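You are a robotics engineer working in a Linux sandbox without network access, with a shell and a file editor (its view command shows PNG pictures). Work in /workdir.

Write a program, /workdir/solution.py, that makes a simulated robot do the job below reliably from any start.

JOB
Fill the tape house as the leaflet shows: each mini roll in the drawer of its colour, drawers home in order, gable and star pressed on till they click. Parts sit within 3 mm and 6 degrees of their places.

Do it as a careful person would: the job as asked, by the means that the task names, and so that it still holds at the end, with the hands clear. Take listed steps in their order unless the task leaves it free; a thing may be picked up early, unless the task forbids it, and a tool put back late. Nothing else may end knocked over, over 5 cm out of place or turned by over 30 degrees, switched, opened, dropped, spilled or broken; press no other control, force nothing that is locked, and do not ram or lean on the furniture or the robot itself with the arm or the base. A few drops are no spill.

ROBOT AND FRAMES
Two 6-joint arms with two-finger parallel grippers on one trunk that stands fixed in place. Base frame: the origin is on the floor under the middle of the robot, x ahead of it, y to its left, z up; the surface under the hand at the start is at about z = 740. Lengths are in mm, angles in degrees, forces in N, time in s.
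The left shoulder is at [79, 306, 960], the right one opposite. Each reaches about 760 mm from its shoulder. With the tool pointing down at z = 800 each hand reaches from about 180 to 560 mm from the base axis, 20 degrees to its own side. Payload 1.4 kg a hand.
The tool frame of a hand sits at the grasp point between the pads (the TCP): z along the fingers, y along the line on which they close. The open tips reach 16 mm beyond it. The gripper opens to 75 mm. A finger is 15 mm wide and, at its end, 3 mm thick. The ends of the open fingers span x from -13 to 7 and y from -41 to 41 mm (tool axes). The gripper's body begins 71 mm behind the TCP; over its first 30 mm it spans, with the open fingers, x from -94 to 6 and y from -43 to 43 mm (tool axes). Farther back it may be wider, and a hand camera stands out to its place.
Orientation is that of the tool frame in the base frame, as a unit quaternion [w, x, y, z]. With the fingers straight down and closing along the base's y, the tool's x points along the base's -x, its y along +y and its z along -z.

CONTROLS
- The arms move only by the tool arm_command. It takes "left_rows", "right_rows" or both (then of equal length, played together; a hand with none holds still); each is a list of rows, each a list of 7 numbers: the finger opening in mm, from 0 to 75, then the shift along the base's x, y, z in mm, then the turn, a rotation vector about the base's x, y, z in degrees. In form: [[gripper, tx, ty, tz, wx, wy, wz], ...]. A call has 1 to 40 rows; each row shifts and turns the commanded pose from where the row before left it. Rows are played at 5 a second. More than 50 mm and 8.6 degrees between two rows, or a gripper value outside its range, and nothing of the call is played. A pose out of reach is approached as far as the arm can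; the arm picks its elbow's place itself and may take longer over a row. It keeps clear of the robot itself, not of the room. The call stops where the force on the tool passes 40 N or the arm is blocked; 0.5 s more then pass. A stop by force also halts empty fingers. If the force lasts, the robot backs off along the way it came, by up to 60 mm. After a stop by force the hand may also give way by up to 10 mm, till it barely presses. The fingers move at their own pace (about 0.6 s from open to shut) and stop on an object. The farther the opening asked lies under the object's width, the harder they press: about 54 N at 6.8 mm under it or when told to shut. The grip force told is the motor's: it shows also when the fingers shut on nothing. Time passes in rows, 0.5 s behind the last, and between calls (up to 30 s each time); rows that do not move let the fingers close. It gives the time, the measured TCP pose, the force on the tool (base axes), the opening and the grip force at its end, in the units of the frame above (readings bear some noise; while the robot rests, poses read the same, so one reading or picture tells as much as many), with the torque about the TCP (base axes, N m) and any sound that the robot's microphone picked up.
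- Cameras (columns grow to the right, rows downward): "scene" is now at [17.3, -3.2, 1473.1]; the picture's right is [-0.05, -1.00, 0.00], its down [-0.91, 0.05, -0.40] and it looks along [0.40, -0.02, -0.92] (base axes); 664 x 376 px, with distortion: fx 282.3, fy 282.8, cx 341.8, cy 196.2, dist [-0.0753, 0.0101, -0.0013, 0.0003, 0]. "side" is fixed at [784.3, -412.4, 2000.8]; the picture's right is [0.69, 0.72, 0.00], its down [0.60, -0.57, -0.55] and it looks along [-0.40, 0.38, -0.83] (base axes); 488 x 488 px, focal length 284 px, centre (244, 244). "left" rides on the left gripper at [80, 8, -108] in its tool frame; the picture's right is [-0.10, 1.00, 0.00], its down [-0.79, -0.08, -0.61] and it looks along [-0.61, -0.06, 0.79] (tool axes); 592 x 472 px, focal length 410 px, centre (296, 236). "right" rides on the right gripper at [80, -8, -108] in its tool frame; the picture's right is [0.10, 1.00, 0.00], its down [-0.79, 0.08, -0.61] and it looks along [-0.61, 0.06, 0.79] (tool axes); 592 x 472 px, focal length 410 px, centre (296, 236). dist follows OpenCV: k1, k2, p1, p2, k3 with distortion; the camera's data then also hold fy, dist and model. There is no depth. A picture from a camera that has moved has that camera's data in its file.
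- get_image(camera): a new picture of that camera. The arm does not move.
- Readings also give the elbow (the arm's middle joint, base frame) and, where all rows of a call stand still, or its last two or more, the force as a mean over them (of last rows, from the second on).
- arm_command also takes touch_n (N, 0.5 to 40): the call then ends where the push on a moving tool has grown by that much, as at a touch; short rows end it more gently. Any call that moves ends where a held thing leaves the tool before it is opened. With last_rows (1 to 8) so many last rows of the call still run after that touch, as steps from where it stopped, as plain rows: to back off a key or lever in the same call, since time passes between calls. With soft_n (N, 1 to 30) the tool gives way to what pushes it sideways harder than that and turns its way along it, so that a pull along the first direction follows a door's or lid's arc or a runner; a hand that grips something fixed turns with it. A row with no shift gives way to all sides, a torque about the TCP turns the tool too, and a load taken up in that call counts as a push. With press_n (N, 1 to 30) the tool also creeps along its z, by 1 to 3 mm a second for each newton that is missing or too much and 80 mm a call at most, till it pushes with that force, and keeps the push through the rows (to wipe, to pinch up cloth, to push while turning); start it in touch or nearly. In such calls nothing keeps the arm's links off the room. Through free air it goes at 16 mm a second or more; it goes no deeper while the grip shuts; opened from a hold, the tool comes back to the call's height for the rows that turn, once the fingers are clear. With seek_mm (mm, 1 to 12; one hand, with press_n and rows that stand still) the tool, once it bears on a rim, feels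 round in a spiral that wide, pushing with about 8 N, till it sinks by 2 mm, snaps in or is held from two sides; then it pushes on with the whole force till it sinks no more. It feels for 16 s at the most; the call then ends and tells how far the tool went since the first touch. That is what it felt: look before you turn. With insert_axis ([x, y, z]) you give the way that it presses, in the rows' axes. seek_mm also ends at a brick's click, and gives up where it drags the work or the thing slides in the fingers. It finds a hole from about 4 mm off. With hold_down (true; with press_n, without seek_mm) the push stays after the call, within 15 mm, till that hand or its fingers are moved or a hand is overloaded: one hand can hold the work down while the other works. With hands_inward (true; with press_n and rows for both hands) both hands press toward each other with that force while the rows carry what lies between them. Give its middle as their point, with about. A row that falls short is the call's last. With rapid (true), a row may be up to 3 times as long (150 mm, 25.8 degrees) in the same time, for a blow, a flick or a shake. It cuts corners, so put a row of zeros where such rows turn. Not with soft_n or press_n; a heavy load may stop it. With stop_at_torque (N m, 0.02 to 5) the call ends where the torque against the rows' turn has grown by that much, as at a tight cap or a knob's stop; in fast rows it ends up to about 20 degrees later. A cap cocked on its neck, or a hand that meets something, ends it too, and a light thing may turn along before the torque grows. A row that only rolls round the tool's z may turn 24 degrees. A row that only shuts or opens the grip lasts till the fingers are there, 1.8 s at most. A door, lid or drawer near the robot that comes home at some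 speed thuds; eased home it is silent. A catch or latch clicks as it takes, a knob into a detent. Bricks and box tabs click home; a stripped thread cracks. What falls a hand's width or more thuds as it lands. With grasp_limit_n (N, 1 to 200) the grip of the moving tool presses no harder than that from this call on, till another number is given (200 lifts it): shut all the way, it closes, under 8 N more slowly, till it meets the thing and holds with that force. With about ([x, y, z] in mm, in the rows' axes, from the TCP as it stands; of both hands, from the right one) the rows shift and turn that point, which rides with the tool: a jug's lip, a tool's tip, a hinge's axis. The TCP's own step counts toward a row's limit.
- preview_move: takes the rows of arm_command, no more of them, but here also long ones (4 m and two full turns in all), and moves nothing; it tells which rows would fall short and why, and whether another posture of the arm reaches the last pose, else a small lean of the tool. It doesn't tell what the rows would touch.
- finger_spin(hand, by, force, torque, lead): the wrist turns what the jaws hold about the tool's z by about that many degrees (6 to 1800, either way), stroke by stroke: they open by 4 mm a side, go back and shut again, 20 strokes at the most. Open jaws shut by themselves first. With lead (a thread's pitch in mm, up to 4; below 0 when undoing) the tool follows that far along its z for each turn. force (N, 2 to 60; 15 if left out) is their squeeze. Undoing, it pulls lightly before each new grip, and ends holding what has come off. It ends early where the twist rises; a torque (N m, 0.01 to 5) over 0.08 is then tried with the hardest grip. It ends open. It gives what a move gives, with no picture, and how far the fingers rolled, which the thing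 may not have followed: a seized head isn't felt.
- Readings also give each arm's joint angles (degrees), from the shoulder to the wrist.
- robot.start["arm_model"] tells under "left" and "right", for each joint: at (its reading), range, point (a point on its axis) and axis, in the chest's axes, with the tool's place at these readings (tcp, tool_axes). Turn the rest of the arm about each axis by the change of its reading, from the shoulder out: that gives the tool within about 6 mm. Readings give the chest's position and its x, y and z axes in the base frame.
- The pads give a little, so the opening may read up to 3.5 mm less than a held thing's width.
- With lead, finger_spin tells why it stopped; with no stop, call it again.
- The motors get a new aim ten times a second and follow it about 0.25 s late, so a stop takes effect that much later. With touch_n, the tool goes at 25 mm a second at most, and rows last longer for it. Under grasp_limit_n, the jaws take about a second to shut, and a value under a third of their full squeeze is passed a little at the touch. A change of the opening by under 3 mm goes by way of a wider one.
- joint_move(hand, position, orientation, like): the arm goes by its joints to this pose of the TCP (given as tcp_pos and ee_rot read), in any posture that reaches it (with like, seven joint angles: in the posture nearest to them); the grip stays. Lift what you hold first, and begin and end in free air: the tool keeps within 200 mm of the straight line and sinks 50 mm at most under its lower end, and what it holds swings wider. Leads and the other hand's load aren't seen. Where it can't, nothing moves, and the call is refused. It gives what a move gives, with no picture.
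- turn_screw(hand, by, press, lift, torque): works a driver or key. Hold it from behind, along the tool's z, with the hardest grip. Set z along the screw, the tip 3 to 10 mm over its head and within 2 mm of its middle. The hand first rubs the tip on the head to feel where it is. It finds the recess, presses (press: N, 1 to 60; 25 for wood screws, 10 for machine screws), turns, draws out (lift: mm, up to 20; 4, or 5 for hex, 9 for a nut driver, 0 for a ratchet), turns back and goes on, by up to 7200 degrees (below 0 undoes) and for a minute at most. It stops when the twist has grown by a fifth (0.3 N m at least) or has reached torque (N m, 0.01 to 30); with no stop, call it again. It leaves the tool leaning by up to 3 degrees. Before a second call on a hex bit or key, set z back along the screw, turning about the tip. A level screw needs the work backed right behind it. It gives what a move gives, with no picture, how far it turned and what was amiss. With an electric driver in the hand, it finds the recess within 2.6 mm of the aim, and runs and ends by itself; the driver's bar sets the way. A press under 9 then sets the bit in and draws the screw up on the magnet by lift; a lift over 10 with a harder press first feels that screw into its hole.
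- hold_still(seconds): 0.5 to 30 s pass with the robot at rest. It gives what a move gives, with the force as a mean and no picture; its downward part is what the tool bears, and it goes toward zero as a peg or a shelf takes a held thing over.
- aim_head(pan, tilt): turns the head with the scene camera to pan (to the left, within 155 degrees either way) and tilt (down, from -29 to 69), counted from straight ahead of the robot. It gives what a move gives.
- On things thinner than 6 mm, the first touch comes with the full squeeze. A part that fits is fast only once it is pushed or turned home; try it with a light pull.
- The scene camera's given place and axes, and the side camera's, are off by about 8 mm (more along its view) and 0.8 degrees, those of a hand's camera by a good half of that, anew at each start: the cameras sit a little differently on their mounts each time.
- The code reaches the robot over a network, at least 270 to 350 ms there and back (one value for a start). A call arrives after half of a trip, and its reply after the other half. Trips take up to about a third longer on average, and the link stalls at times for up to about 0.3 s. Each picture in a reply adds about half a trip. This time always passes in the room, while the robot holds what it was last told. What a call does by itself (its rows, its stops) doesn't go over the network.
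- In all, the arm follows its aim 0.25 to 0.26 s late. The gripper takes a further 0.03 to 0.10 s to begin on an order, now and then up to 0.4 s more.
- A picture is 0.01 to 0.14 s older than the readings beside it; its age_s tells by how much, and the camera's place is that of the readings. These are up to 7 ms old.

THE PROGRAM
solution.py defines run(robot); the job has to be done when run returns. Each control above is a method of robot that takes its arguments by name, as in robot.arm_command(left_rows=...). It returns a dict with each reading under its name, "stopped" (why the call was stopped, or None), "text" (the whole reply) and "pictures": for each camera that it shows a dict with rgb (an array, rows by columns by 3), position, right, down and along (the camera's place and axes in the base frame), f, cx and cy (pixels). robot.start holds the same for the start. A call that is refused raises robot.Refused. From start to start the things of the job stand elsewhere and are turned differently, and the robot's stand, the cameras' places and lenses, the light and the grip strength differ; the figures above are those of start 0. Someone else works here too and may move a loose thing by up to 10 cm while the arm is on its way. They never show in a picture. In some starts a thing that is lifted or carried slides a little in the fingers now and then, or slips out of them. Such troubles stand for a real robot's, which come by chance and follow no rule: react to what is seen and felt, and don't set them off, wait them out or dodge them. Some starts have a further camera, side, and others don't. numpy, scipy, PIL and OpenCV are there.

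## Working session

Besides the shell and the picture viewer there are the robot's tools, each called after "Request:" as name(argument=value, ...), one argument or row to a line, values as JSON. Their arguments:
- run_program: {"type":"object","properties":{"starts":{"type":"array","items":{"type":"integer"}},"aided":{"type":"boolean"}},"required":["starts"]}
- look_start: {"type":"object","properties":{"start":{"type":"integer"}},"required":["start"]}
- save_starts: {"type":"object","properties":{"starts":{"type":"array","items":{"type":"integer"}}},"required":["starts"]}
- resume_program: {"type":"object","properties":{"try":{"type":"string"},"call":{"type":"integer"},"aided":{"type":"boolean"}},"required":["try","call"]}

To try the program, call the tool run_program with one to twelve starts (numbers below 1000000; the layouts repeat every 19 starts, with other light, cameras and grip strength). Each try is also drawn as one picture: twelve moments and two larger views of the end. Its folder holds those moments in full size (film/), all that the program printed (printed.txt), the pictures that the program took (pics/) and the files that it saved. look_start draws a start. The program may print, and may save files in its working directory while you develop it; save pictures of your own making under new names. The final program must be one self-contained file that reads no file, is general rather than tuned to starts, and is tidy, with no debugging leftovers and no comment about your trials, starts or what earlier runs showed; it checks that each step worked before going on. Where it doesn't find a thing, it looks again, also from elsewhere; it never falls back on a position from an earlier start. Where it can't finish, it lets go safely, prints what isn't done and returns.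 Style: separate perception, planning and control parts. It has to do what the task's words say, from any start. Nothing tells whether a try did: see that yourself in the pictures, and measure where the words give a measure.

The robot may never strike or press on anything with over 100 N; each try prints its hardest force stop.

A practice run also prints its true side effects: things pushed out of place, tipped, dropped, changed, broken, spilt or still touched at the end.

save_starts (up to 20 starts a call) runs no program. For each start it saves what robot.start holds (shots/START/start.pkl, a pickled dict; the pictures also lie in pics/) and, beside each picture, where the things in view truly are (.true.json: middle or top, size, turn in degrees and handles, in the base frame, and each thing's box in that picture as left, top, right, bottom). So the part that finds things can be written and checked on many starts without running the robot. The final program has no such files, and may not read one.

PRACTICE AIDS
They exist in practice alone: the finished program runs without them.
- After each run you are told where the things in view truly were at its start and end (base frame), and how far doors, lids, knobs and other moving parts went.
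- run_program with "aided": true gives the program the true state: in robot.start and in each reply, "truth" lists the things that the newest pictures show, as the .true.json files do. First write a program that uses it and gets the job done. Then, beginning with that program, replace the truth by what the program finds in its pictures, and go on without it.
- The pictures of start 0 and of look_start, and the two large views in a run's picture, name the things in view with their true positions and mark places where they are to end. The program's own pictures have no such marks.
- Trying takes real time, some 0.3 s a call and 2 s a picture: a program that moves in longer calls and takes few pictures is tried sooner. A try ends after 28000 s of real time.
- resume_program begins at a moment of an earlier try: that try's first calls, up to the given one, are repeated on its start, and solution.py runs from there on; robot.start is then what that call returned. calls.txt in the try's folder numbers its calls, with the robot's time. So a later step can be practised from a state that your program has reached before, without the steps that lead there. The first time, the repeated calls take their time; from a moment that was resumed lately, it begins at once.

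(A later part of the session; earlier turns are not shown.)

View /workdir/v/a.png

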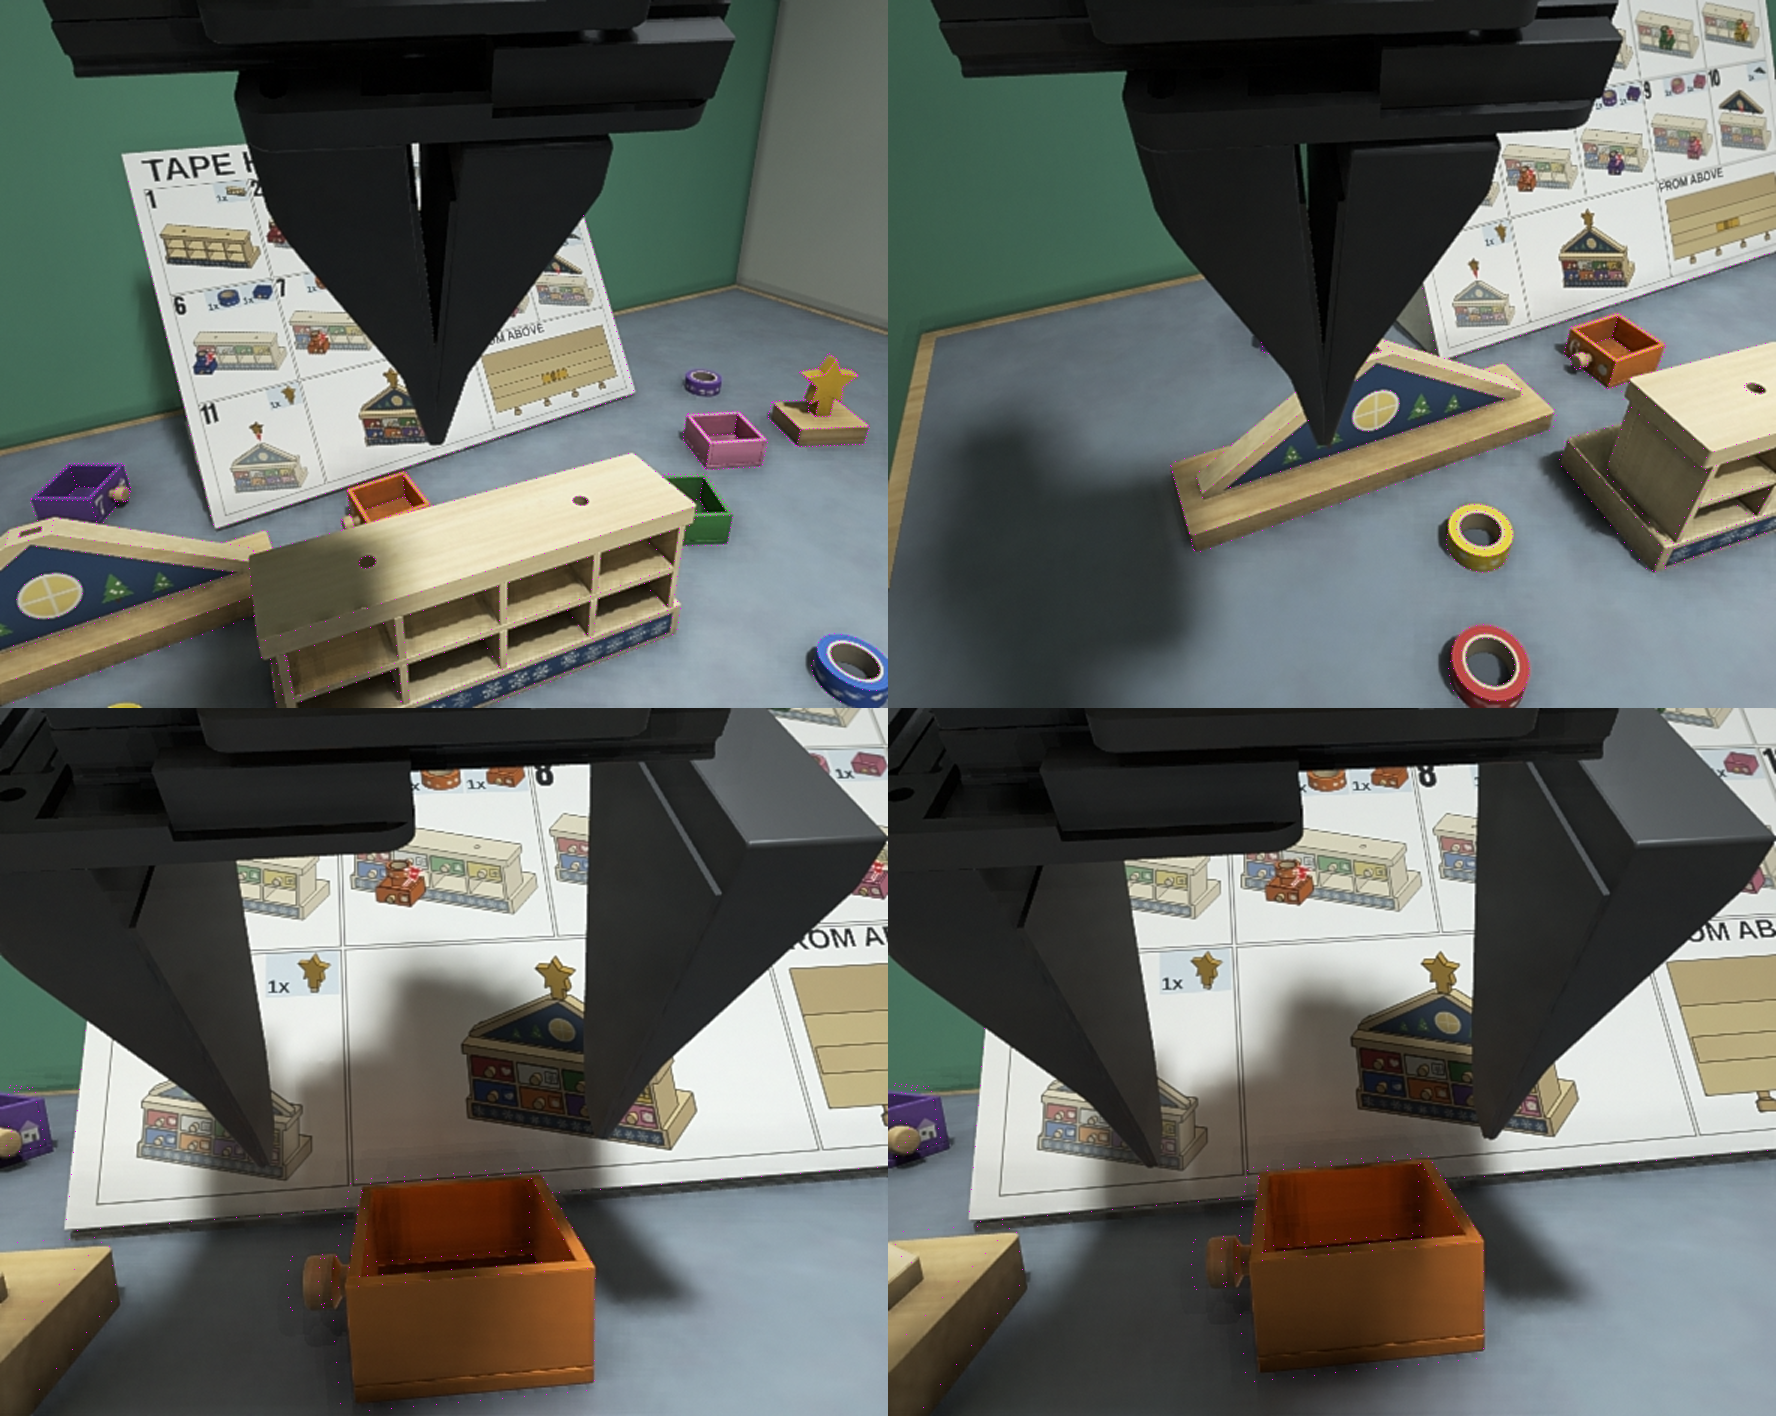

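```bash
cd /workdir/dev; cat > t5.py <<'E'
# t5.py run n : whenever a second Sighting is tried, compare with one that is free in height
from replay import *
run=sys.argv[1];b=int(sys.argv[2])
def setup(G):
    fo=G['World'].follow;S=G['Sighting'];log=[]
    class S2(S):
        def __init__(s,*a): S.__init__(s,*a);log.append((s,a))
    G['Sighting']=S2
    def follow(W,view,thing):
        log.clear();r=fo(W,view,thing)
        if len(log)==2 and not thing.bearer and thing.shape is not G['LEAFLET'] and thing.name:
            a=log[1][1];s=S(a[0],a[1],a[2],a[3]+np.diag([0,0,2.5**2,0,0,0]),a[4]);f=log[0][0];o=log[1][0]
            if s.support>f.support+.1 or o.support>f.support+.1: print(G['R'].n,thing,'d%.0f %.2f %.2f -> %.2f'%(s.distance,f.support,o.support,s.support),G['to_step'](G['inverse'](s.guess)@s.pose).round(1))
        return r
    G['World'].follow=follow
G=replay(run,b+1,setup=setup,quiet=True)
E
python3 t5.py ../runs/023_start74 330; cat /tmp/mock.txt
```

```text
34 green drawer d147 0.41 0.48 -> 0.55 [-3.4 -0.  -1.6 -0.  -0.1  0.1]
34 orange drawer d351 0.37 0.39 -> 0.53 [-9.2  5.6 -4.4 -0.   0.   1. ]
36 house d303 0.22 0.58 -> 0.65 [ 0.1 -0.9  1.9 -0.  -0.  -0. ]
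36 orange drawer d352 0.36 0.43 -> 0.54 [-8.8  5.5 -3.5 -0.   0.   0.9]
38 orange drawer d348 0.32 0.46 -> 0.59 [-8.4  5.9 -2.6 -0.   0.   0.7]
40 orange drawer d347 0.33 0.49 -> 0.56 [-8.2  5.6 -2.4 -0.   0.   0.6]
43 orange drawer d351 0.41 0.47 -> 0.58 [-7.4  4.2 -2.4 -0.   0.  -0.8]
45 house d417 0.35 0.46 -> 0.58 [ 0.2 -5.   4.   0.  -0.   0.4]
49 house d420 0.34 0.47 -> 0.48 [ 1.4 -0.8  2.2 -0.   0.  -0.4]
49 blue roll d270 0.23 0.57 -> 0.58 [-0.6 -1.2  1.2  0.   0.   0. ]
52 green drawer d438 0.46 0.56 -> 0.56 [-1.3  1.  -1.4 -0.   0.  -0.9]
59 pink drawer d406 0.36 0.60 -> 0.62 [-0.9  0.8 -2.7 -0.  -0.   1. ]
61 orange drawer d148 0.29 0.35 -> 0.62 [ 2.8  1.5 -3.9  0.1  0.  -0.5]
63 orange drawer d151 0.34 0.35 -> 0.55 [ 2.4  5.8 -3.5 -0.   0.   0.1]
65 orange drawer d139 0.28 0.25 -> 0.58 [ 1.2  7.5 -4.3 -0.1  0.   0.3]
66 orange drawer d138 0.35 0.35 -> 0.57 [ 1.5  7.8 -4.4 -0.1  0.   0.3]
68 orange drawer d138 0.21 0.37 -> 0.59 [ 5.6 14.9 -3.4 -0.1  0.  -0.9]
71 orange drawer d149 0.28 0.36 -> 0.53 [-2.6 -7.1 -3.7  0.   0.  -0.5]
72 orange drawer d149 0.35 0.36 -> 0.52 [-2.5 -7.2 -3.6  0.  -0.  -0.5]
74 orange drawer d155 0.32 0.33 -> 0.50 [-9.9  0.5 -3.6  0.  -0.1  1.2]
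81 orange drawer d348 0.46 0.45 -> 0.65 [-12.6  -1.6  -5.3  -0.   -0.   -3.2]
84 orange drawer d155 0.22 0.34 -> 0.62 [-3.5 -1.5 -3.7  0.  -0.  -0.8]
85 orange drawer d155 0.32 0.36 -> 0.56 [-3.3 -1.6 -3.8  0.  -0.  -0.8]
87 orange drawer d307 0.46 0.45 -> 0.75 [-5.4 -2.9 -4.8  0.  -0.  -0.4]
87 purple drawer d487 0.15 0.47 -> 0.53 [-1.2 -1.4 -3.1  0.   0.   0.5]
89 orange drawer d155 0.31 0.35 -> 0.54 [-4.7 -1.  -4.1 -0.  -0.   0.3]
90 orange drawer d155 0.34 0.32 -> 0.56 [-4.8 -1.  -4.1 -0.  -0.   0.3]
97 orange drawer d347 0.44 0.44 -> 0.65 [-11.5  -0.1  -5.4  -0.    0.   -3.3]
113 red roll d165 0.03 0.54 -> 0.61 [-19.    2.    1.5   0.    0.   -0. ]
115 purple drawer d271 0.32 0.28 -> 0.57 [12.6 -7.2 -4.8  0.1  0.  -0.8]
117 purple drawer d258 0.22 0.39 -> 0.57 [10.2 -4.4 -3.4  0.1  0.  -0.6]
119 purple drawer d257 0.43 0.44 -> 0.61 [ 6.7 -6.7 -2.9  0.   0.  -0.8]
126 gable's rest d160 0.49 0.52 -> 0.60 [ 0.3  4.7 -1.6 -0.   0.   1.1]
126 purple drawer d273 0.29 0.37 -> 0.68 [ 3.8 -8.2 -3.7  0.1  0.  -1.3]
128 purple drawer d157 0.28 0.28 -> 0.51 [ 0.7 -7.1 -4.2  0.1  0.1  0.2]
151 gable's rest d193 0.54 0.65 -> 0.68 [-0.4  5.  -0.7 -0.   0.   0.4]
153 orange drawer d329 0.45 0.44 -> 0.65 [-4.9  8.4 -4.2 -0.  -0.  -0.7]
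157 orange drawer d337 0.41 0.42 -> 0.65 [-5.5  5.4 -3.3 -0.  -0.  -0.4]
160 pink drawer d326 0.37 0.47 -> 0.54 [-0.8  3.4 -2.3  0.  -0.  -3.3]
162 pink roll d175 0.50 0.61 -> 0.61 [-0.9 -1.7  0.1 -0.   0.   0. ]
162 pink drawer d323 0.20 0.45 -> 0.50 [-1.6  2.5 -2.3  0.  -0.  -6.4]
165 pink drawer d324 0.34 0.46 -> 0.50 [-0.5  2.3 -1.5  0.  -0.  -4.8]
167 purple roll d412 0.33 0.51 -> 0.49 [ 4.8 -3.5 10.5 -0.  -0.  -0. ]
171 green drawer d204 0.54 0.57 -> 0.68 [ 0.8  1.5 -1.4 -0.  -0.   0.3]
171 purple roll d410 0.37 0.49 -> 0.55 [ 4.2 -0.1 12.4 -0.  -0.  -0. ]
174 pink drawer d407 0.47 0.67 -> 0.70 [-0.7 -0.3 -1.8 -0.  -0.  -2.1]
174 red drawer d508 0.55 0.69 -> 0.69 [-2.9  0.8 -0.2  0.  -0.  -0. ]
174 white roll d369 0.51 0.60 -> 0.68 [ 0.9  0.3  2.5 -0.   0.   0. ]
183 pink roll d153 0.48 0.56 -> 0.59 [-1.5 -0.5 -0.5 -0.   0.  -0. ]
183 pink drawer d407 0.48 0.64 -> 0.67 [ 1.5  0.6 -1.3 -0.  -0.   2.2]
185 pink roll d141 0.34 0.51 -> 0.56 [-0.9  0.1 -0.6 -0.   0.  -0. ]
185 pink drawer d397 0.41 0.56 -> 0.75 [-1.8  0.6 -1.7 -0.  -0.   0.2]
186 pink drawer d392 0.57 0.57 -> 0.69 [-3.5  0.8 -1.  -0.  -0.   1.7]
188 house d209 0.44 0.57 -> 0.58 [ 0.  -0.9  0.9 -0.  -0.  -0.1]
188 pink drawer d394 0.55 0.64 -> 0.66 [-1.4  1.1 -0.4  0.  -0.   1.5]
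193 yellow drawer d216 0.49 0.62 -> 0.63 [ 4.5 -0.2  0.8 -0.   0.   0.2]
193 yellow roll d249 0.54 0.66 -> 0.67 [ 0.8  0.8  0.4 -0.   0.  -0. ]
197 pink roll d149 0.45 0.44 -> 0.63 [ 2.1  0.2  1.6 -0.   0.  -0. ]
197 red roll d210 0.36 0.59 -> 0.61 [ 1.   0.8  0.5 -0.  -0.  -0. ]
233 blue drawer d227 0.47 0.65 -> 0.67 [-0.1  0.9  0.8 -0.  -0.   0.1]
277 purple drawer d370 0.26 0.48 -> 0.56 [-1.1 -0.3 -2.1  0.   0.  -0.2]
289 purple drawer d341 0.35 0.50 -> 0.54 [ 5.6 -1.2 -0.8  0.   0.  -2.3]
291 purple drawer d333 0.51 0.52 -> 0.62 [ 7.5 -1.2 -2.8 -0.   0.  -0.8]
299 orange drawer d417 0.41 0.57 -> 0.60 [ 1.8 -0.5 -2.7  0.  -0.  -0.7]
315 white roll d156 0.49 0.51 -> 0.64 [-1.2  0.9  2.6  0.   0.  -0. ]
317 white roll d137 0.49 0.49 -> 0.59 [-0.8 -0.5  1.8  0.   0.  -0. ]
319 white roll d137 0.48 0.48 -> 0.60 [-1.1  0.2  1.8  0.   0.  -0. ]
L0/0 cpu43 carry13 slide5 stow10 !!0  []
L1/0 cpu31 carry12 slide5 stow10 !!0  []
L2/0 cpu37 carry12 slide6 stow10 !!0  []
L3/0 cpu34 carry12 slide5 stow10 !!0  []
L4/0 cpu38 carry11 slide6 stow10 !!0  []
L5/0 cpu36 carry14 slide5 stow10 !!0  []
L6/0 cpu39 carry11 slide8 stow10 !!1  ['!! the left arm finds no clear way']
L7/0 cpu31 carry7 slide4 stow10 !!0  []
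L8/0 cpu51 carry15 slide307 stow10 !!1  ['!! the right arm finds no clear way']
L9/0 cpu56 carry13 slide107 stow10 !!0  []
```

```bash
cd /workdir/dev; ./e <<'E'
sub('20','''    sheet = [(0, -210, 0), (0, 210, 0), (148.5, 210, 257), (148.5, -210, 257)]''','''    sheet = [(0, -210, 2.5), (0, 210, 2.5), (148.5, 210, 259.5), (148.5, -210, 259.5)]''')
sub('40','''        floor = np.repeat([0.15, 10.0 / self.shape.solids.radius], 3)
''','''        floor = np.repeat([0.15, 10.0 / self.shape.solids.radius], 3) * (20 if self.shape is LEAFLET else 1)
''')
sub('50','''            second = Sighting(view.picture, shape, guess, doubt + np.diag(thing.apparent(thing.play) ** 2), screens)
''','''            leeway = thing.apparent(thing.play) + (0, 0, 2.5 * (thing.root is thing), 0, 0, 0)
            second = Sighting(view.picture, shape, guess, doubt + np.diag(leeway ** 2), screens)
''')
E
COLS=3 python3 s6.py ../runs/023_start73 'red drawer' 220 223 225 226 2>&1 | tail -5; cp ../v/a.png /tmp/a1.png;  COLS=3 python3 sh1.py ../runs/023_start73 62 114 282 2>&1 | cut -c1-200; python3 - <<'E'
import cv2,numpy as np
a=cv2.imread('/tmp/a1.png');b=cv2.imread('/workdir/v/a.png');w=max(a.shape[1],b.shape[1])
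f=lambda i:np.pad(i,((0,0),(0,w-i.shape[1]),(0,0)))
cv2.imwrite('/workdir/v/a.png',np.vstack([f(a),f(b)]))
E
```

```text
    self.middle = shift(*(shape.points[flat].min(axis=0) + shape.points[flat].max(axis=0))[:2] / 2)
                          ~~~~~~~~~~~~~~~~~~~~~~^^^^^^^^
    return umr_minimum(a, axis, None, out, keepdims, initial, where)
ValueError: zero-size array to reduction operation minimum which has no identity
Traceback (most recent call last):
  File "/workdir/dev/sh1.py", line 3, in <module>
    import lib
  File "/workdir/dev/lib.py", line 3, in <module>
    for f in sorted(glob.glob('/workdir/dev/src/*.py')): exec(compile(open(f).read(),f,'exec'))
                                                         ~~~~^^^^^^^^^^^^^^^^^^^^^^^^^^^^^^^^^^
  File "/workdir/dev/src/40_vision.py", line 324, in <module>
    LEAFLET: LeafletFinder(LEAFLET, 0.0, 180, 5.0, 3.0, 0.14, 4)}
             ~~~~~~~~~~~~~^^^^^^^^^^^^^^^^^^^^^^^^^^^^^^^^^^^^^^
  File "/workdir/dev/src/40_vision.py", line 232, in __init__
    self.middle = shift(*(shape.points[flat].min(axis=0) + shape.points[flat].max(axis=0))[:2] / 2)
                          ~~~~~~~~~~~~~~~~~~~~~~^^^^^^^^
ValueError: zero-size array to reduction operation minimum which has no identity
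```

View /workdir/v/a.png

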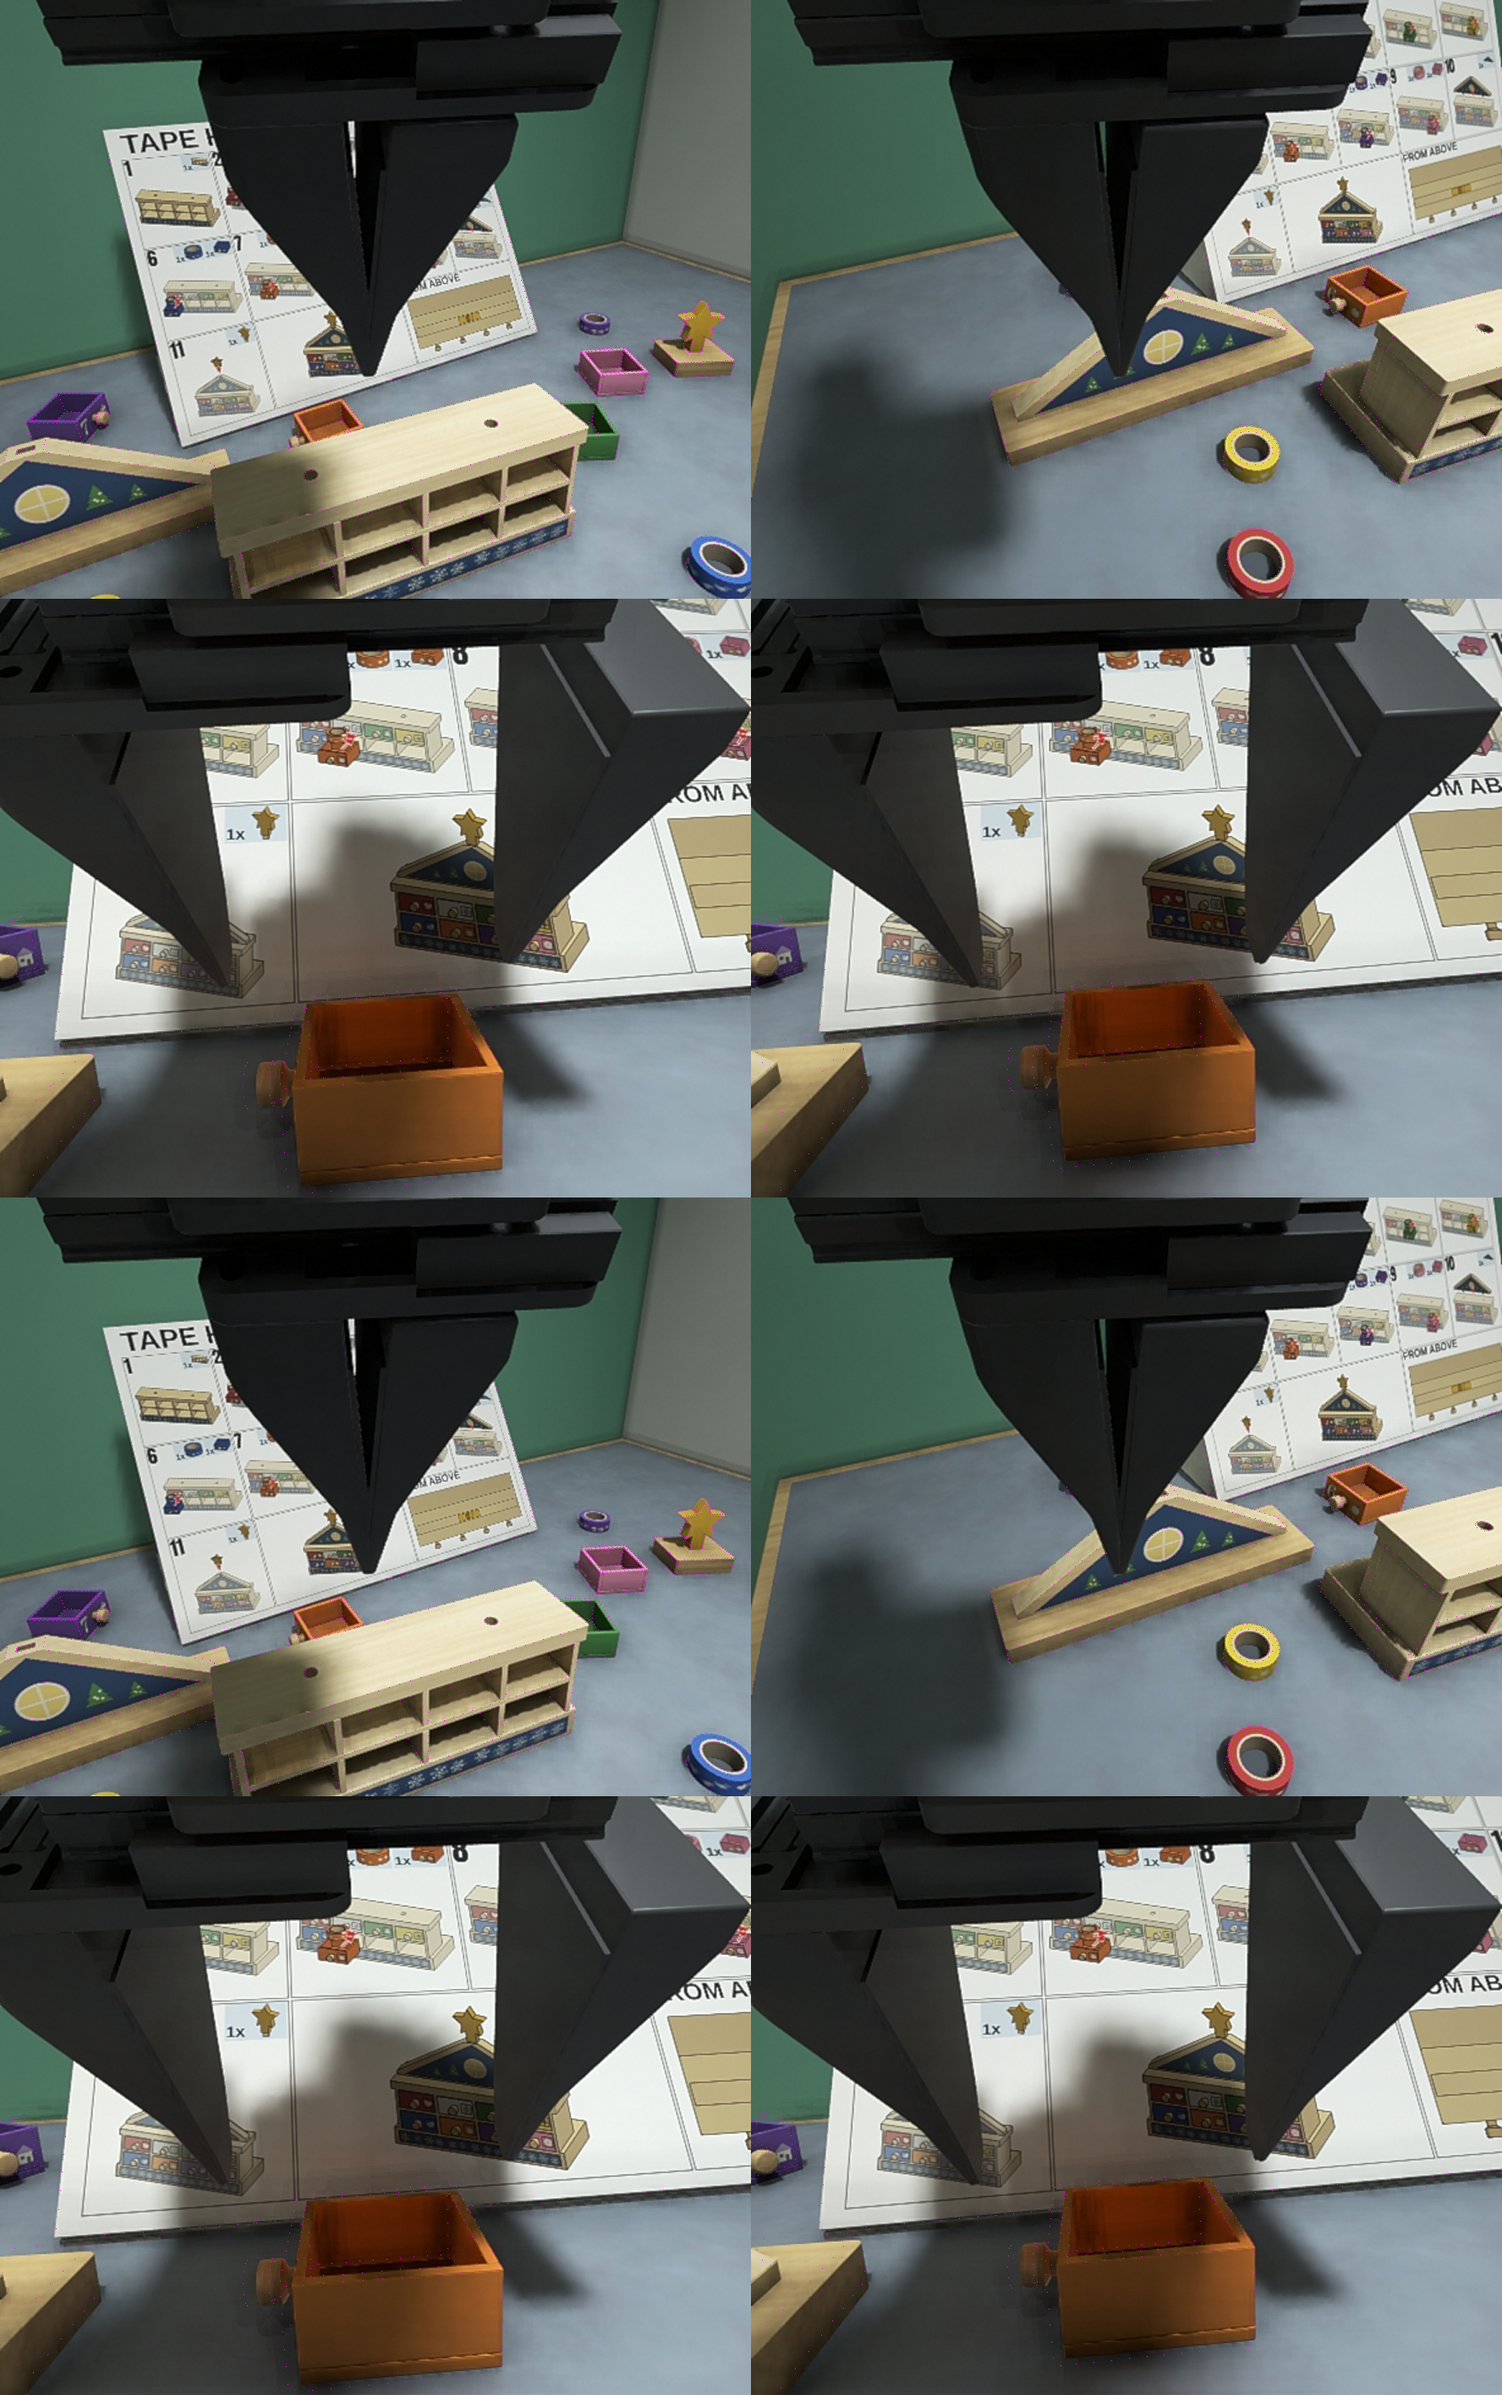

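```bash
cd /workdir/dev; sed -n '/^class Finder/,$p' src/40_vision.py
```

```text
class Finder:
    """Finds where a shape may stand, by the level outline that it has at one height."""

    def __init__(self, shape, level, symmetry, cell, yaw_step, least_score, most):
        self.shape, self.level, self.symmetry, self.cell = shape, level, symmetry, cell
        self.least_score, self.most = least_score, most
        self.yaws = np.arange(0.0, symmetry, yaw_step) if symmetry else np.zeros(1)
        flat = (np.abs(shape.points[:, 2] - level) < 0.5) & (np.abs(shape.directions[:, 2]) < 0.1)
        self.middle = shift(*(shape.points[flat].min(axis=0) + shape.points[flat].max(axis=0))[:2] / 2)
        self.points, self.directions = carry(inverse(self.middle), shape.points[flat]), shape.directions[flat]
        self.reach = math.ceil(np.linalg.norm(self.points[:, :2], axis=1).max() / cell)

    def plan_view(self, picture, camera, hidden):
        """The edge grain as seen from above at the outline's height, and that view's corner."""
        corner = camera[:2, 3] + 0.35 * SIGHT * camera[:2, 2] / np.linalg.norm(camera[:2, 2]) - 0.7 * SIGHT
        size = (round(1.4 * SIGHT / self.cell),) * 2
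        plane = inverse(camera)[:3] @ [[self.cell, 0, corner[0]], [0, self.cell, corner[1]],
                                       [0, 0, TABLE + self.level], [0, 0, 1]]
        lens = np.array([[picture.focal, 0, picture.centre[0]], [0, picture.focal, picture.centre[1]], [0, 0, 1]])
        tone = blurred(picture.tone, 0.35 * self.cell)
        tone, clear = (cv2.warpPerspective(image, lens @ plane, size, flags=cv2.INTER_LINEAR | cv2.WARP_INVERSE_MAP)
                       for image in (tone, 1 - hidden))
        columns, rows = np.arange(size[0]), np.arange(size[1])[:, None]
        depth = plane[2, 0] * columns + plane[2, 1] * rows + plane[2, 2]
        clear = cv2.erode(clear, np.ones((5, 5), np.uint8)) * ((depth > 60) & (depth < SIGHT))
        return blurred(edge_grain(*(slope * clear[..., None] for slope in slopes(tone))), 0.9), corner

    def candidates(self, picture, camera, hidden):
        """Likely poses on the table, the best first."""
        grain, corner = self.plan_view(picture, camera, hidden)
        grain = cv2.copyMakeBorder(grain, *[self.reach] * 4, cv2.BORDER_CONSTANT).transpose(2, 0, 1).copy()
        height, width = np.subtract(grain.shape[1:], 2 * self.reach)
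        scores = []
        for yaw in self.yaws:
            spin = turn("z", yaw)
            cells = np.rint(carry(spin, self.points)[:, :2] / self.cell).astype(int) + self.reach
            stencil = np.zeros((2, 2 * self.reach + 1, 2 * self.reach + 1), np.float32)
            np.add.at(stencil.transpose(2, 1, 0), tuple(cells.T), -doubled(carry(spin, self.directions)) / len(cells))
            scores.append(sum(cv2.matchTemplate(g, s, cv2.TM_CCORR) for g, s in zip(grain, stencil)))
        best = np.max(scores, axis=0)
        rows, columns = np.nonzero((best == cv2.dilate(best, np.ones((9, 9)))) & (best > self.least_score))
        found = []
        for k in np.argsort(-best[rows, columns]):
            spot = corner + self.cell * np.array([columns[k], rows[k]])
            if (spot > TABLE_AREA[0]).all() and (spot < TABLE_AREA[1]).all():
                yaw = self.yaws[np.argmax([score[rows[k], columns[k]] for score in scores])]
                found.append(upright(*spot, TABLE, yaw) @ inverse(self.middle))
        return found[:self.most]

    def twins(self, place):
        """The poses that share an outline with this one."""
        turns = np.arange(0.0, 360.0, self.symmetry or 360)
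        return place @ self.middle @ turn("z", turns) @ inverse(self.middle)


class HolderFinder(Finder):
    """From low down, the long edges of the gable's rest are easily confused, so places along the view are tried too."""

    def candidates(self, picture, camera, hidden):
        places = super().candidates(picture, camera, hidden)
        for best in places[:1]:
            away = (best - camera)[:2, 3] / gap(best, camera)
            places[1:1] = [shift(*way * away) @ best for way in (22, 44, 66, -22, -44)]
        return places


class LeafletFinder(Finder):
    """The leaflet's lower edge tells its heading, and its bright sides tell its place along that edge."""

    def candidates(self, picture, camera, hidden):
        places = [twin for place in super().candidates(picture, camera, hidden) for twin in self.twins(place)
                  if abs(yaw_of(twin)) < 40 and twin[0, 3] > 550]
        if not places:
            return []
        places = np.concatenate([place @ shift(y=np.arange(-240.0, 240.0, 3.0)) for place in places])
        sides = self.shape.points[(self.shape.points[:, 2] > 0) & (self.shape.points[:, 2] < 200)]
        inner, outer = (carry(inverse(camera) @ places, sides * (1, scale, 1)) for scale in (0.98, 1.02))
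        scores = picture.contrast(picture.tone[..., 0], inner, outer, hidden)
        return [places[scores.argmax()]] if scores.max() > 4 else []


def find_rim(picture, camera, hidden, side):
    """The table's wooden rim on the left (+1) or right (-1): how plain it is, its y at x = 0, and its slope."""
    offsets, slants = (values[:, None] for values in grid(np.arange(380.0, 950.0, 3.0), np.arange(-0.16, 0.17, 0.02)))
    x = np.arange(200.0, 850.0, 16.0)
    line = np.stack(np.broadcast_arrays(x, side * offsets + slants * (x - 500), TABLE), axis=-1)
    table, rim = (carry(inverse(camera), line + (0, side * beside, 0)) for beside in (-7.0, 6.0))
    scores = picture.contrast(picture.tone[..., 2], table, rim, hidden)
    inner = np.flatnonzero(scores >= min(scores.max(), max(4.0, 0.7 * scores.max())))
    inner = inner[offsets[inner, 0] < offsets[inner, 0].min() + 20]
    best = inner[scores[inner].argmax()]
    return scores[best], side * offsets[best, 0] - 500 * slants[best, 0], slants[best, 0]


SIGHT = 600.0
FINDERS = {ROLL: Finder(ROLL, 15.0, 0, 2.0, 0, 0.4, 7), DRAWER: Finder(DRAWER, 26.0, 90, 2.0, 10.0, 0.3, 7),
           HOUSE: Finder(HOUSE, 93.3, 180, 4.0, 4.0, 0.12, 8),
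           FULL_HOLDER: HolderFinder(FULL_HOLDER, 16.0, 180, 4.0, 4.0, 0.14, 3),
           FULL_BLOCK: Finder(FULL_BLOCK, 18.0, 180, 2.5, 10.0, 0.14, 4),
           HOLDER: Finder(HOLDER, 16.0, 180, 4.0, 4.0, 0.14, 3), BLOCK: Finder(BLOCK, 18.0, 180, 2.5, 10.0, 0.2, 4),
           LEAFLET: LeafletFinder(LEAFLET, 0.0, 180, 5.0, 3.0, 0.14, 4)}
```

```bash
cd /workdir/dev; ./e <<'E'
sub('40','LeafletFinder(LEAFLET, 0.0,','LeafletFinder(LEAFLET, 2.5,')
sub('40','(self.shape.points[:, 2] > 0) & (self.shape.points[:, 2] < 200)','(self.shape.points[:, 2] > 3) & (self.shape.points[:, 2] < 200)')
E
COLS=3 python3 s6.py ../runs/023_start73 'red drawer' 220 223 225 2>&1 | tail -5; cp ../v/a.png /tmp/a1.png; SC=0.81 COLS=3 python3 sh1.py ../runs/023_start73 62 114 282 2>&1 | cut -c1-200; cat > vs.py <<'E'
import cv2,numpy as np
a=cv2.imread('/tmp/a1.png');b=cv2.imread('/workdir/v/a.png');w=max(a.shape[1],b.shape[1])
f=lambda i:np.pad(i,((0,0),(0,w-i.shape[1]),(0,0)))
cv2.imwrite('/workdir/v/a.png',np.vstack([f(a),f(b)]))
E
python3 vs.py; cat /tmp/mock.txt | tail -9
```

```text
    lib.tile(ims,min(len(ims),int(os.environ.get('COLS',3))))
    ~~~~~~~~^^^^^^^^^^^^^^^^^^^^^^^^^^^^^^^^^^^^^^^^^^^^^^^^^
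  File "/workdir/dev/lib.py", line 27, in tile
    H=max(i.shape[0] for i in ims);W=max(i.shape[1] for i in ims)
ValueError: max() iterable argument is empty
62 [('roll', 'yellow', np.float64(0.62), 0), ('house', None, np.float64(0.72), 0), ('drawer', 'yellow', np.float64(0.63), 0), ('leaflet', None, None, 0), ('roll', 'pink', None, 0), ('roll', 'white', N
DIVERGED at 83 get_image arm_command
L8/0 cpu51 carry15 slide307 stow10 !!1  ['!! the right arm finds no clear way']
L9/0 cpu56 carry13 slide107 stow10 !!0  []
L10/0 cpu36 carry12 slide4 stow10 !!0  []
L11/0 cpu32 carry10 slide4 stow10 !!0  []
L12/0 cpu39 carry12 slide5 stow10 !!0  []
L13/0 cpu40 carry12 slide7 stow10 !!0  []
L14/0 cpu33 carry13 slide4 stow10 !!1  ['!! MOCK limit [ 33.5  56.3  18.8  83.3  63.6 -55.6]']
L15/0 cpu55 carry18 slide107 stow10 !!0  []
L16/0 cpu37 carry15 slide4 stow10 !!0  []
```

```bash
cd /workdir/dev; cat replay.py; sed -n 60,75p ../runs/023_start73/notes.txt | cut -c1-140; ls ../runs/023_start73 ../runs/023_start73/pics | head -30
```

```text
# replay(run, hook): runs the run's own solution.py (or given source) against its log
import pickle,sys,time,glob,os,zlib
os.environ['OPENBLAS_NUM_THREADS']='1'
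import numpy as np,cv2
class End(BaseException): pass
def entries(run):
    f=open(run+'/log.pkl','rb');E=[]
    while True:
        try: E.append(pickle.load(f))
        except Exception: return E
def pic_files(run): return sorted(glob.glob(run+'/pics/*.png'))
class Replay:
    class Refused(Exception): pass
    def __init__(s,run,stop=None,quiet=False,strict=True):
        s.run=run;s.E=entries(run);s.start=s.E[0][2];s.n=0;s.t=0;s.stop=stop or len(s.E)-1;s.quiet=quiet;s.strict=strict;s.last=s.start
        s.files={};F=pic_files(run);k=len(F)-sum(len(e[2]['pictures']) for e in s.E[1:])
        for i,e in enumerate(s.E):
            for c in (e[2]['pictures'] if i else ()): s.files[i,c]=F[k];k+=1
    def note(s,*a):
        if not s.quiet: print('[%d %.0f]'%(s.n,s.t),*a)
    def reply(s,n):
        r=dict(s.E[n][2]);r['pictures']={c:dict(p,rgb=cv2.imread(s.files[n,c])[...,::-1]) for c,p in r['pictures'].items()};return r
    def __getattr__(s,name):
        if name.startswith('_'): raise AttributeError(name)
        def call(**kw):
            if s.n>=s.stop: raise End()
            s.n+=1
            if s.E[s.n][0]!=name: print('DIVERGED at',s.n,name,s.E[s.n][0]);raise End()
            r=s.reply(s.n);s.t=r.get('t',s.t);s.last=r;return r
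        return call
def replay(run,stop=None,src=None,setup=None,quiet=False):
    G={'__name__':'sol'};src=src or run+'/solution.py';exec(compile(open(src).read(),src,'exec'),G)
    init=G['World'].__init__
    def wi(self,*a,**k): init(self,*a,**k);G['W']=self
    G['World'].__init__=wi
    R=Replay(run,stop,quiet);G['R']=R
    if setup: setup(G)
    cwd=os.getcwd();os.makedirs('/tmp/rp',exist_ok=True);R.files={k:os.path.abspath(v) for k,v in R.files.items()};os.chdir('/tmp/rp')
    try: G['run'](R)
    except End: pass
    os.chdir(cwd);return G
[85 169]    str err [-2.2  0.1 -2.8 -0.3  0.5 -0. ] w68.2 
[86 169]    see yellow drawer 0.43/1.00 m0
[87 171]    nudge [-2.5  0.5 -3.3] -> [0.4 0.9 0.2] J [1, 2, 3, 4, 5, 6]
[88 171]    see yellow drawer 0.41/1.00 m0
[88 171] clasp right yellow drawer Grasp(w48 tilt47)
[90 175]    str err [-1.4 -1.4 -4.5 -0.3  0.6 -0.1] w47.6 
[91 175]    see yellow drawer 0.64/0.93 m0 [ 2.7 -0.1 -1.   0.9 -1.5 -0.1]
[91 175] set_down right
[94 184]    str err [ 1.6 -1.2  1.7 -0.1 -0.  -0.2] w47.5 
[94 184] release right
[96 186]    str err [-0.8 -0.2 -0.8  0.3  0.1  0. ] w68.3 
[97 186]    see yellow drawer 0.58/1.00 m0
[97 186] slide house Move(right c125 w56 tilt30 tw0@2 -> [461. -16.] yaw60 [])
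[99 193]    see house 0.56/0.52 m0
[100 197]    str err [-0.5  1.1 -1.2 -0.1  0.   0.8] w75.0 
[101 197]    see house 0.54/0.51 m0
../runs/023_start73:
calls.txt
film
film.png
log.pkl
notes.txt
pics
printed.txt
solution.py

../runs/023_start73/pics:
000_left.json
000_left.png
000_right.json
000_right.png
000_scene.json
000_scene.png
000_side.json
000_side.png
001_left.json
001_left.png
003_left.json
003_left.png
006_left.json
006_left.png
008_left.json
008_left.png
009_right.json
009_right.png
012_right.json
```

```bash
cd /workdir/dev; cat mont.py; ls ../runs/023_start73/pics/*.png | xargs -n1 basename | awk -F_ '($1>108&&$1<117)||($1>217&&$1<227)||($1>278&&$1<290)' | tr '\n' ' '; sed -n '111,117p;219,227p' ../runs/023_start73/calls.txt | cut -c1-120; python3 r2.py ../runs/023_start73 279 283
```

```text
import sys,cv2,numpy as np
# usage: mont.py cols scale rot files...
cols=int(sys.argv[1]);sc=float(sys.argv[2]);r=int(sys.argv[3]);fs=sys.argv[4:]
ims=[]
for f in fs:
    im=cv2.imread(f)
    if r: im=im[::-1,::-1].copy()
    im=cv2.resize(im,None,fx=sc,fy=sc,interpolation=cv2.INTER_CUBIC if sc>1 else cv2.INTER_AREA)
    cv2.putText(im,f.split('/')[-1][:-4],(5,18),0,.6,(0,255,255),2);ims.append(im)
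H=max(i.shape[0] for i in ims);W=max(i.shape[1] for i in ims)
ims=[cv2.copyMakeBorder(i,0,H-i.shape[0],0,W-i.shape[1],0) for i in ims]
while len(ims)%cols: ims.append(ims[0]*0)
cv2.imwrite('/workdir/v/a.png',np.vstack([np.hstack(ims[j:j+cols]) for j in range(0,len(ims),cols)]))
109_right.png 113_right.png 115_right.png 218_right.png 220_right.png 222_right.png 225_right.png 279_left.png 282_left.png 284_left.png 286_left.png 288_left.png 111 221.0 s get_image
112 227.3 s arm_command
113 231.0 s arm_command
114 231.4 s get_image
115 232.7 s get_image
116 237.8 s arm_command
117 241.2 s arm_command
219 432.6 s arm_command
220 433.0 s get_image
221 435.7 s arm_command
222 436.0 s get_image
223 436.8 s get_image
224 443.1 s arm_command
225 443.5 s get_image
226 444.3 s get_image
227 446.2 s arm_command
279 get  
      H[505.0, 15.0, 787.0] -94.0 l0(-1,-1,1) m0(1,-0,1) 
280 arm l n=1 g=50-50 d=[0. 0. 0.] tcp=[469.6, 268.2, 792.0] F=[-2.1, 0.5, 1.2]  None 
      H[505.0, 15.0, 787.0] -94.0 l0(-1,-1,1) m0(1,-0,1) 
281 arm l n=2 g=50-50 d=[ 7.8 -0.4 24.2] tcp=[468.8, 267.8, 801.6] F=[-2.4, 1.4, -2.5]  None 
      H[505.0, 15.0, 787.0] -94.0 l0(-1,-1,1) m0(1,-0,1) 
282 get  
      H[505.0, 15.0, 787.0] -94.0 l0(-1,-1,1) m0(1,-0,1) 
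283 get  
      H[505.0, 15.0, 787.0] -94.0 l0(-1,-1,1) m0(1,-0,1) 
```

```bash
cd /workdir/runs/023_start73/pics; python3 /workdir/dev/mont.py 3 0.9 1 113_right.png 220_right.png 222_right.png 279_left.png 282_left.png 284_left.png; cd /workdir/dev; python3 - <<'E'
from m2 import *
L=logs('../runs/023_start73')
for k in (111,114,279,282,284,322):
    print(k,L[k][0],[(t['name'][:6],t['centre'],t['yaw'],t.get('tilt')) for t in L[k][2].get('truth',[]) if 'house' in t['name'] or k>200 and np.hypot(t['centre'][0]-470,t['centre'][1]-268)<60])
E
```

```text
111 get_image [('plywoo', [483.0, -11.0, 787.0], 150.0, 0)]
114 get_image [('plywoo', [487.0, 46.0, 787.0], 149.0, 0)]
279 get_image [('plywoo', [505.0, 15.0, 787.0], -94.0, 0), ('little', [465.0, 270.0, 753.0], -91.0, 0), ('mini r', [475.0, 268.0, 774.0], -118.0, 2)]
282 get_image [('plywoo', [505.0, 15.0, 787.0], -94.0, 0), ('little', [463.0, 270.0, 753.0], -87.0, 0), ('mini r', [472.0, 268.0, 761.0], -112.0, 39)]
284 arm_command [('plywoo', [505.0, 15.0, 787.0], -94.0, 0), ('little', [463.0, 270.0, 753.0], -87.0, 0), ('mini r', [472.0, 268.0, 761.0], -112.0, 39)]
322 get_image [('plywoo', [505.0, 15.0, 787.0], -94.0, 0), ('little', [463.0, 270.0, 753.0], -87.0, 0), ('mini r', [472.0, 268.0, 761.0], -112.0, 39)]
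```

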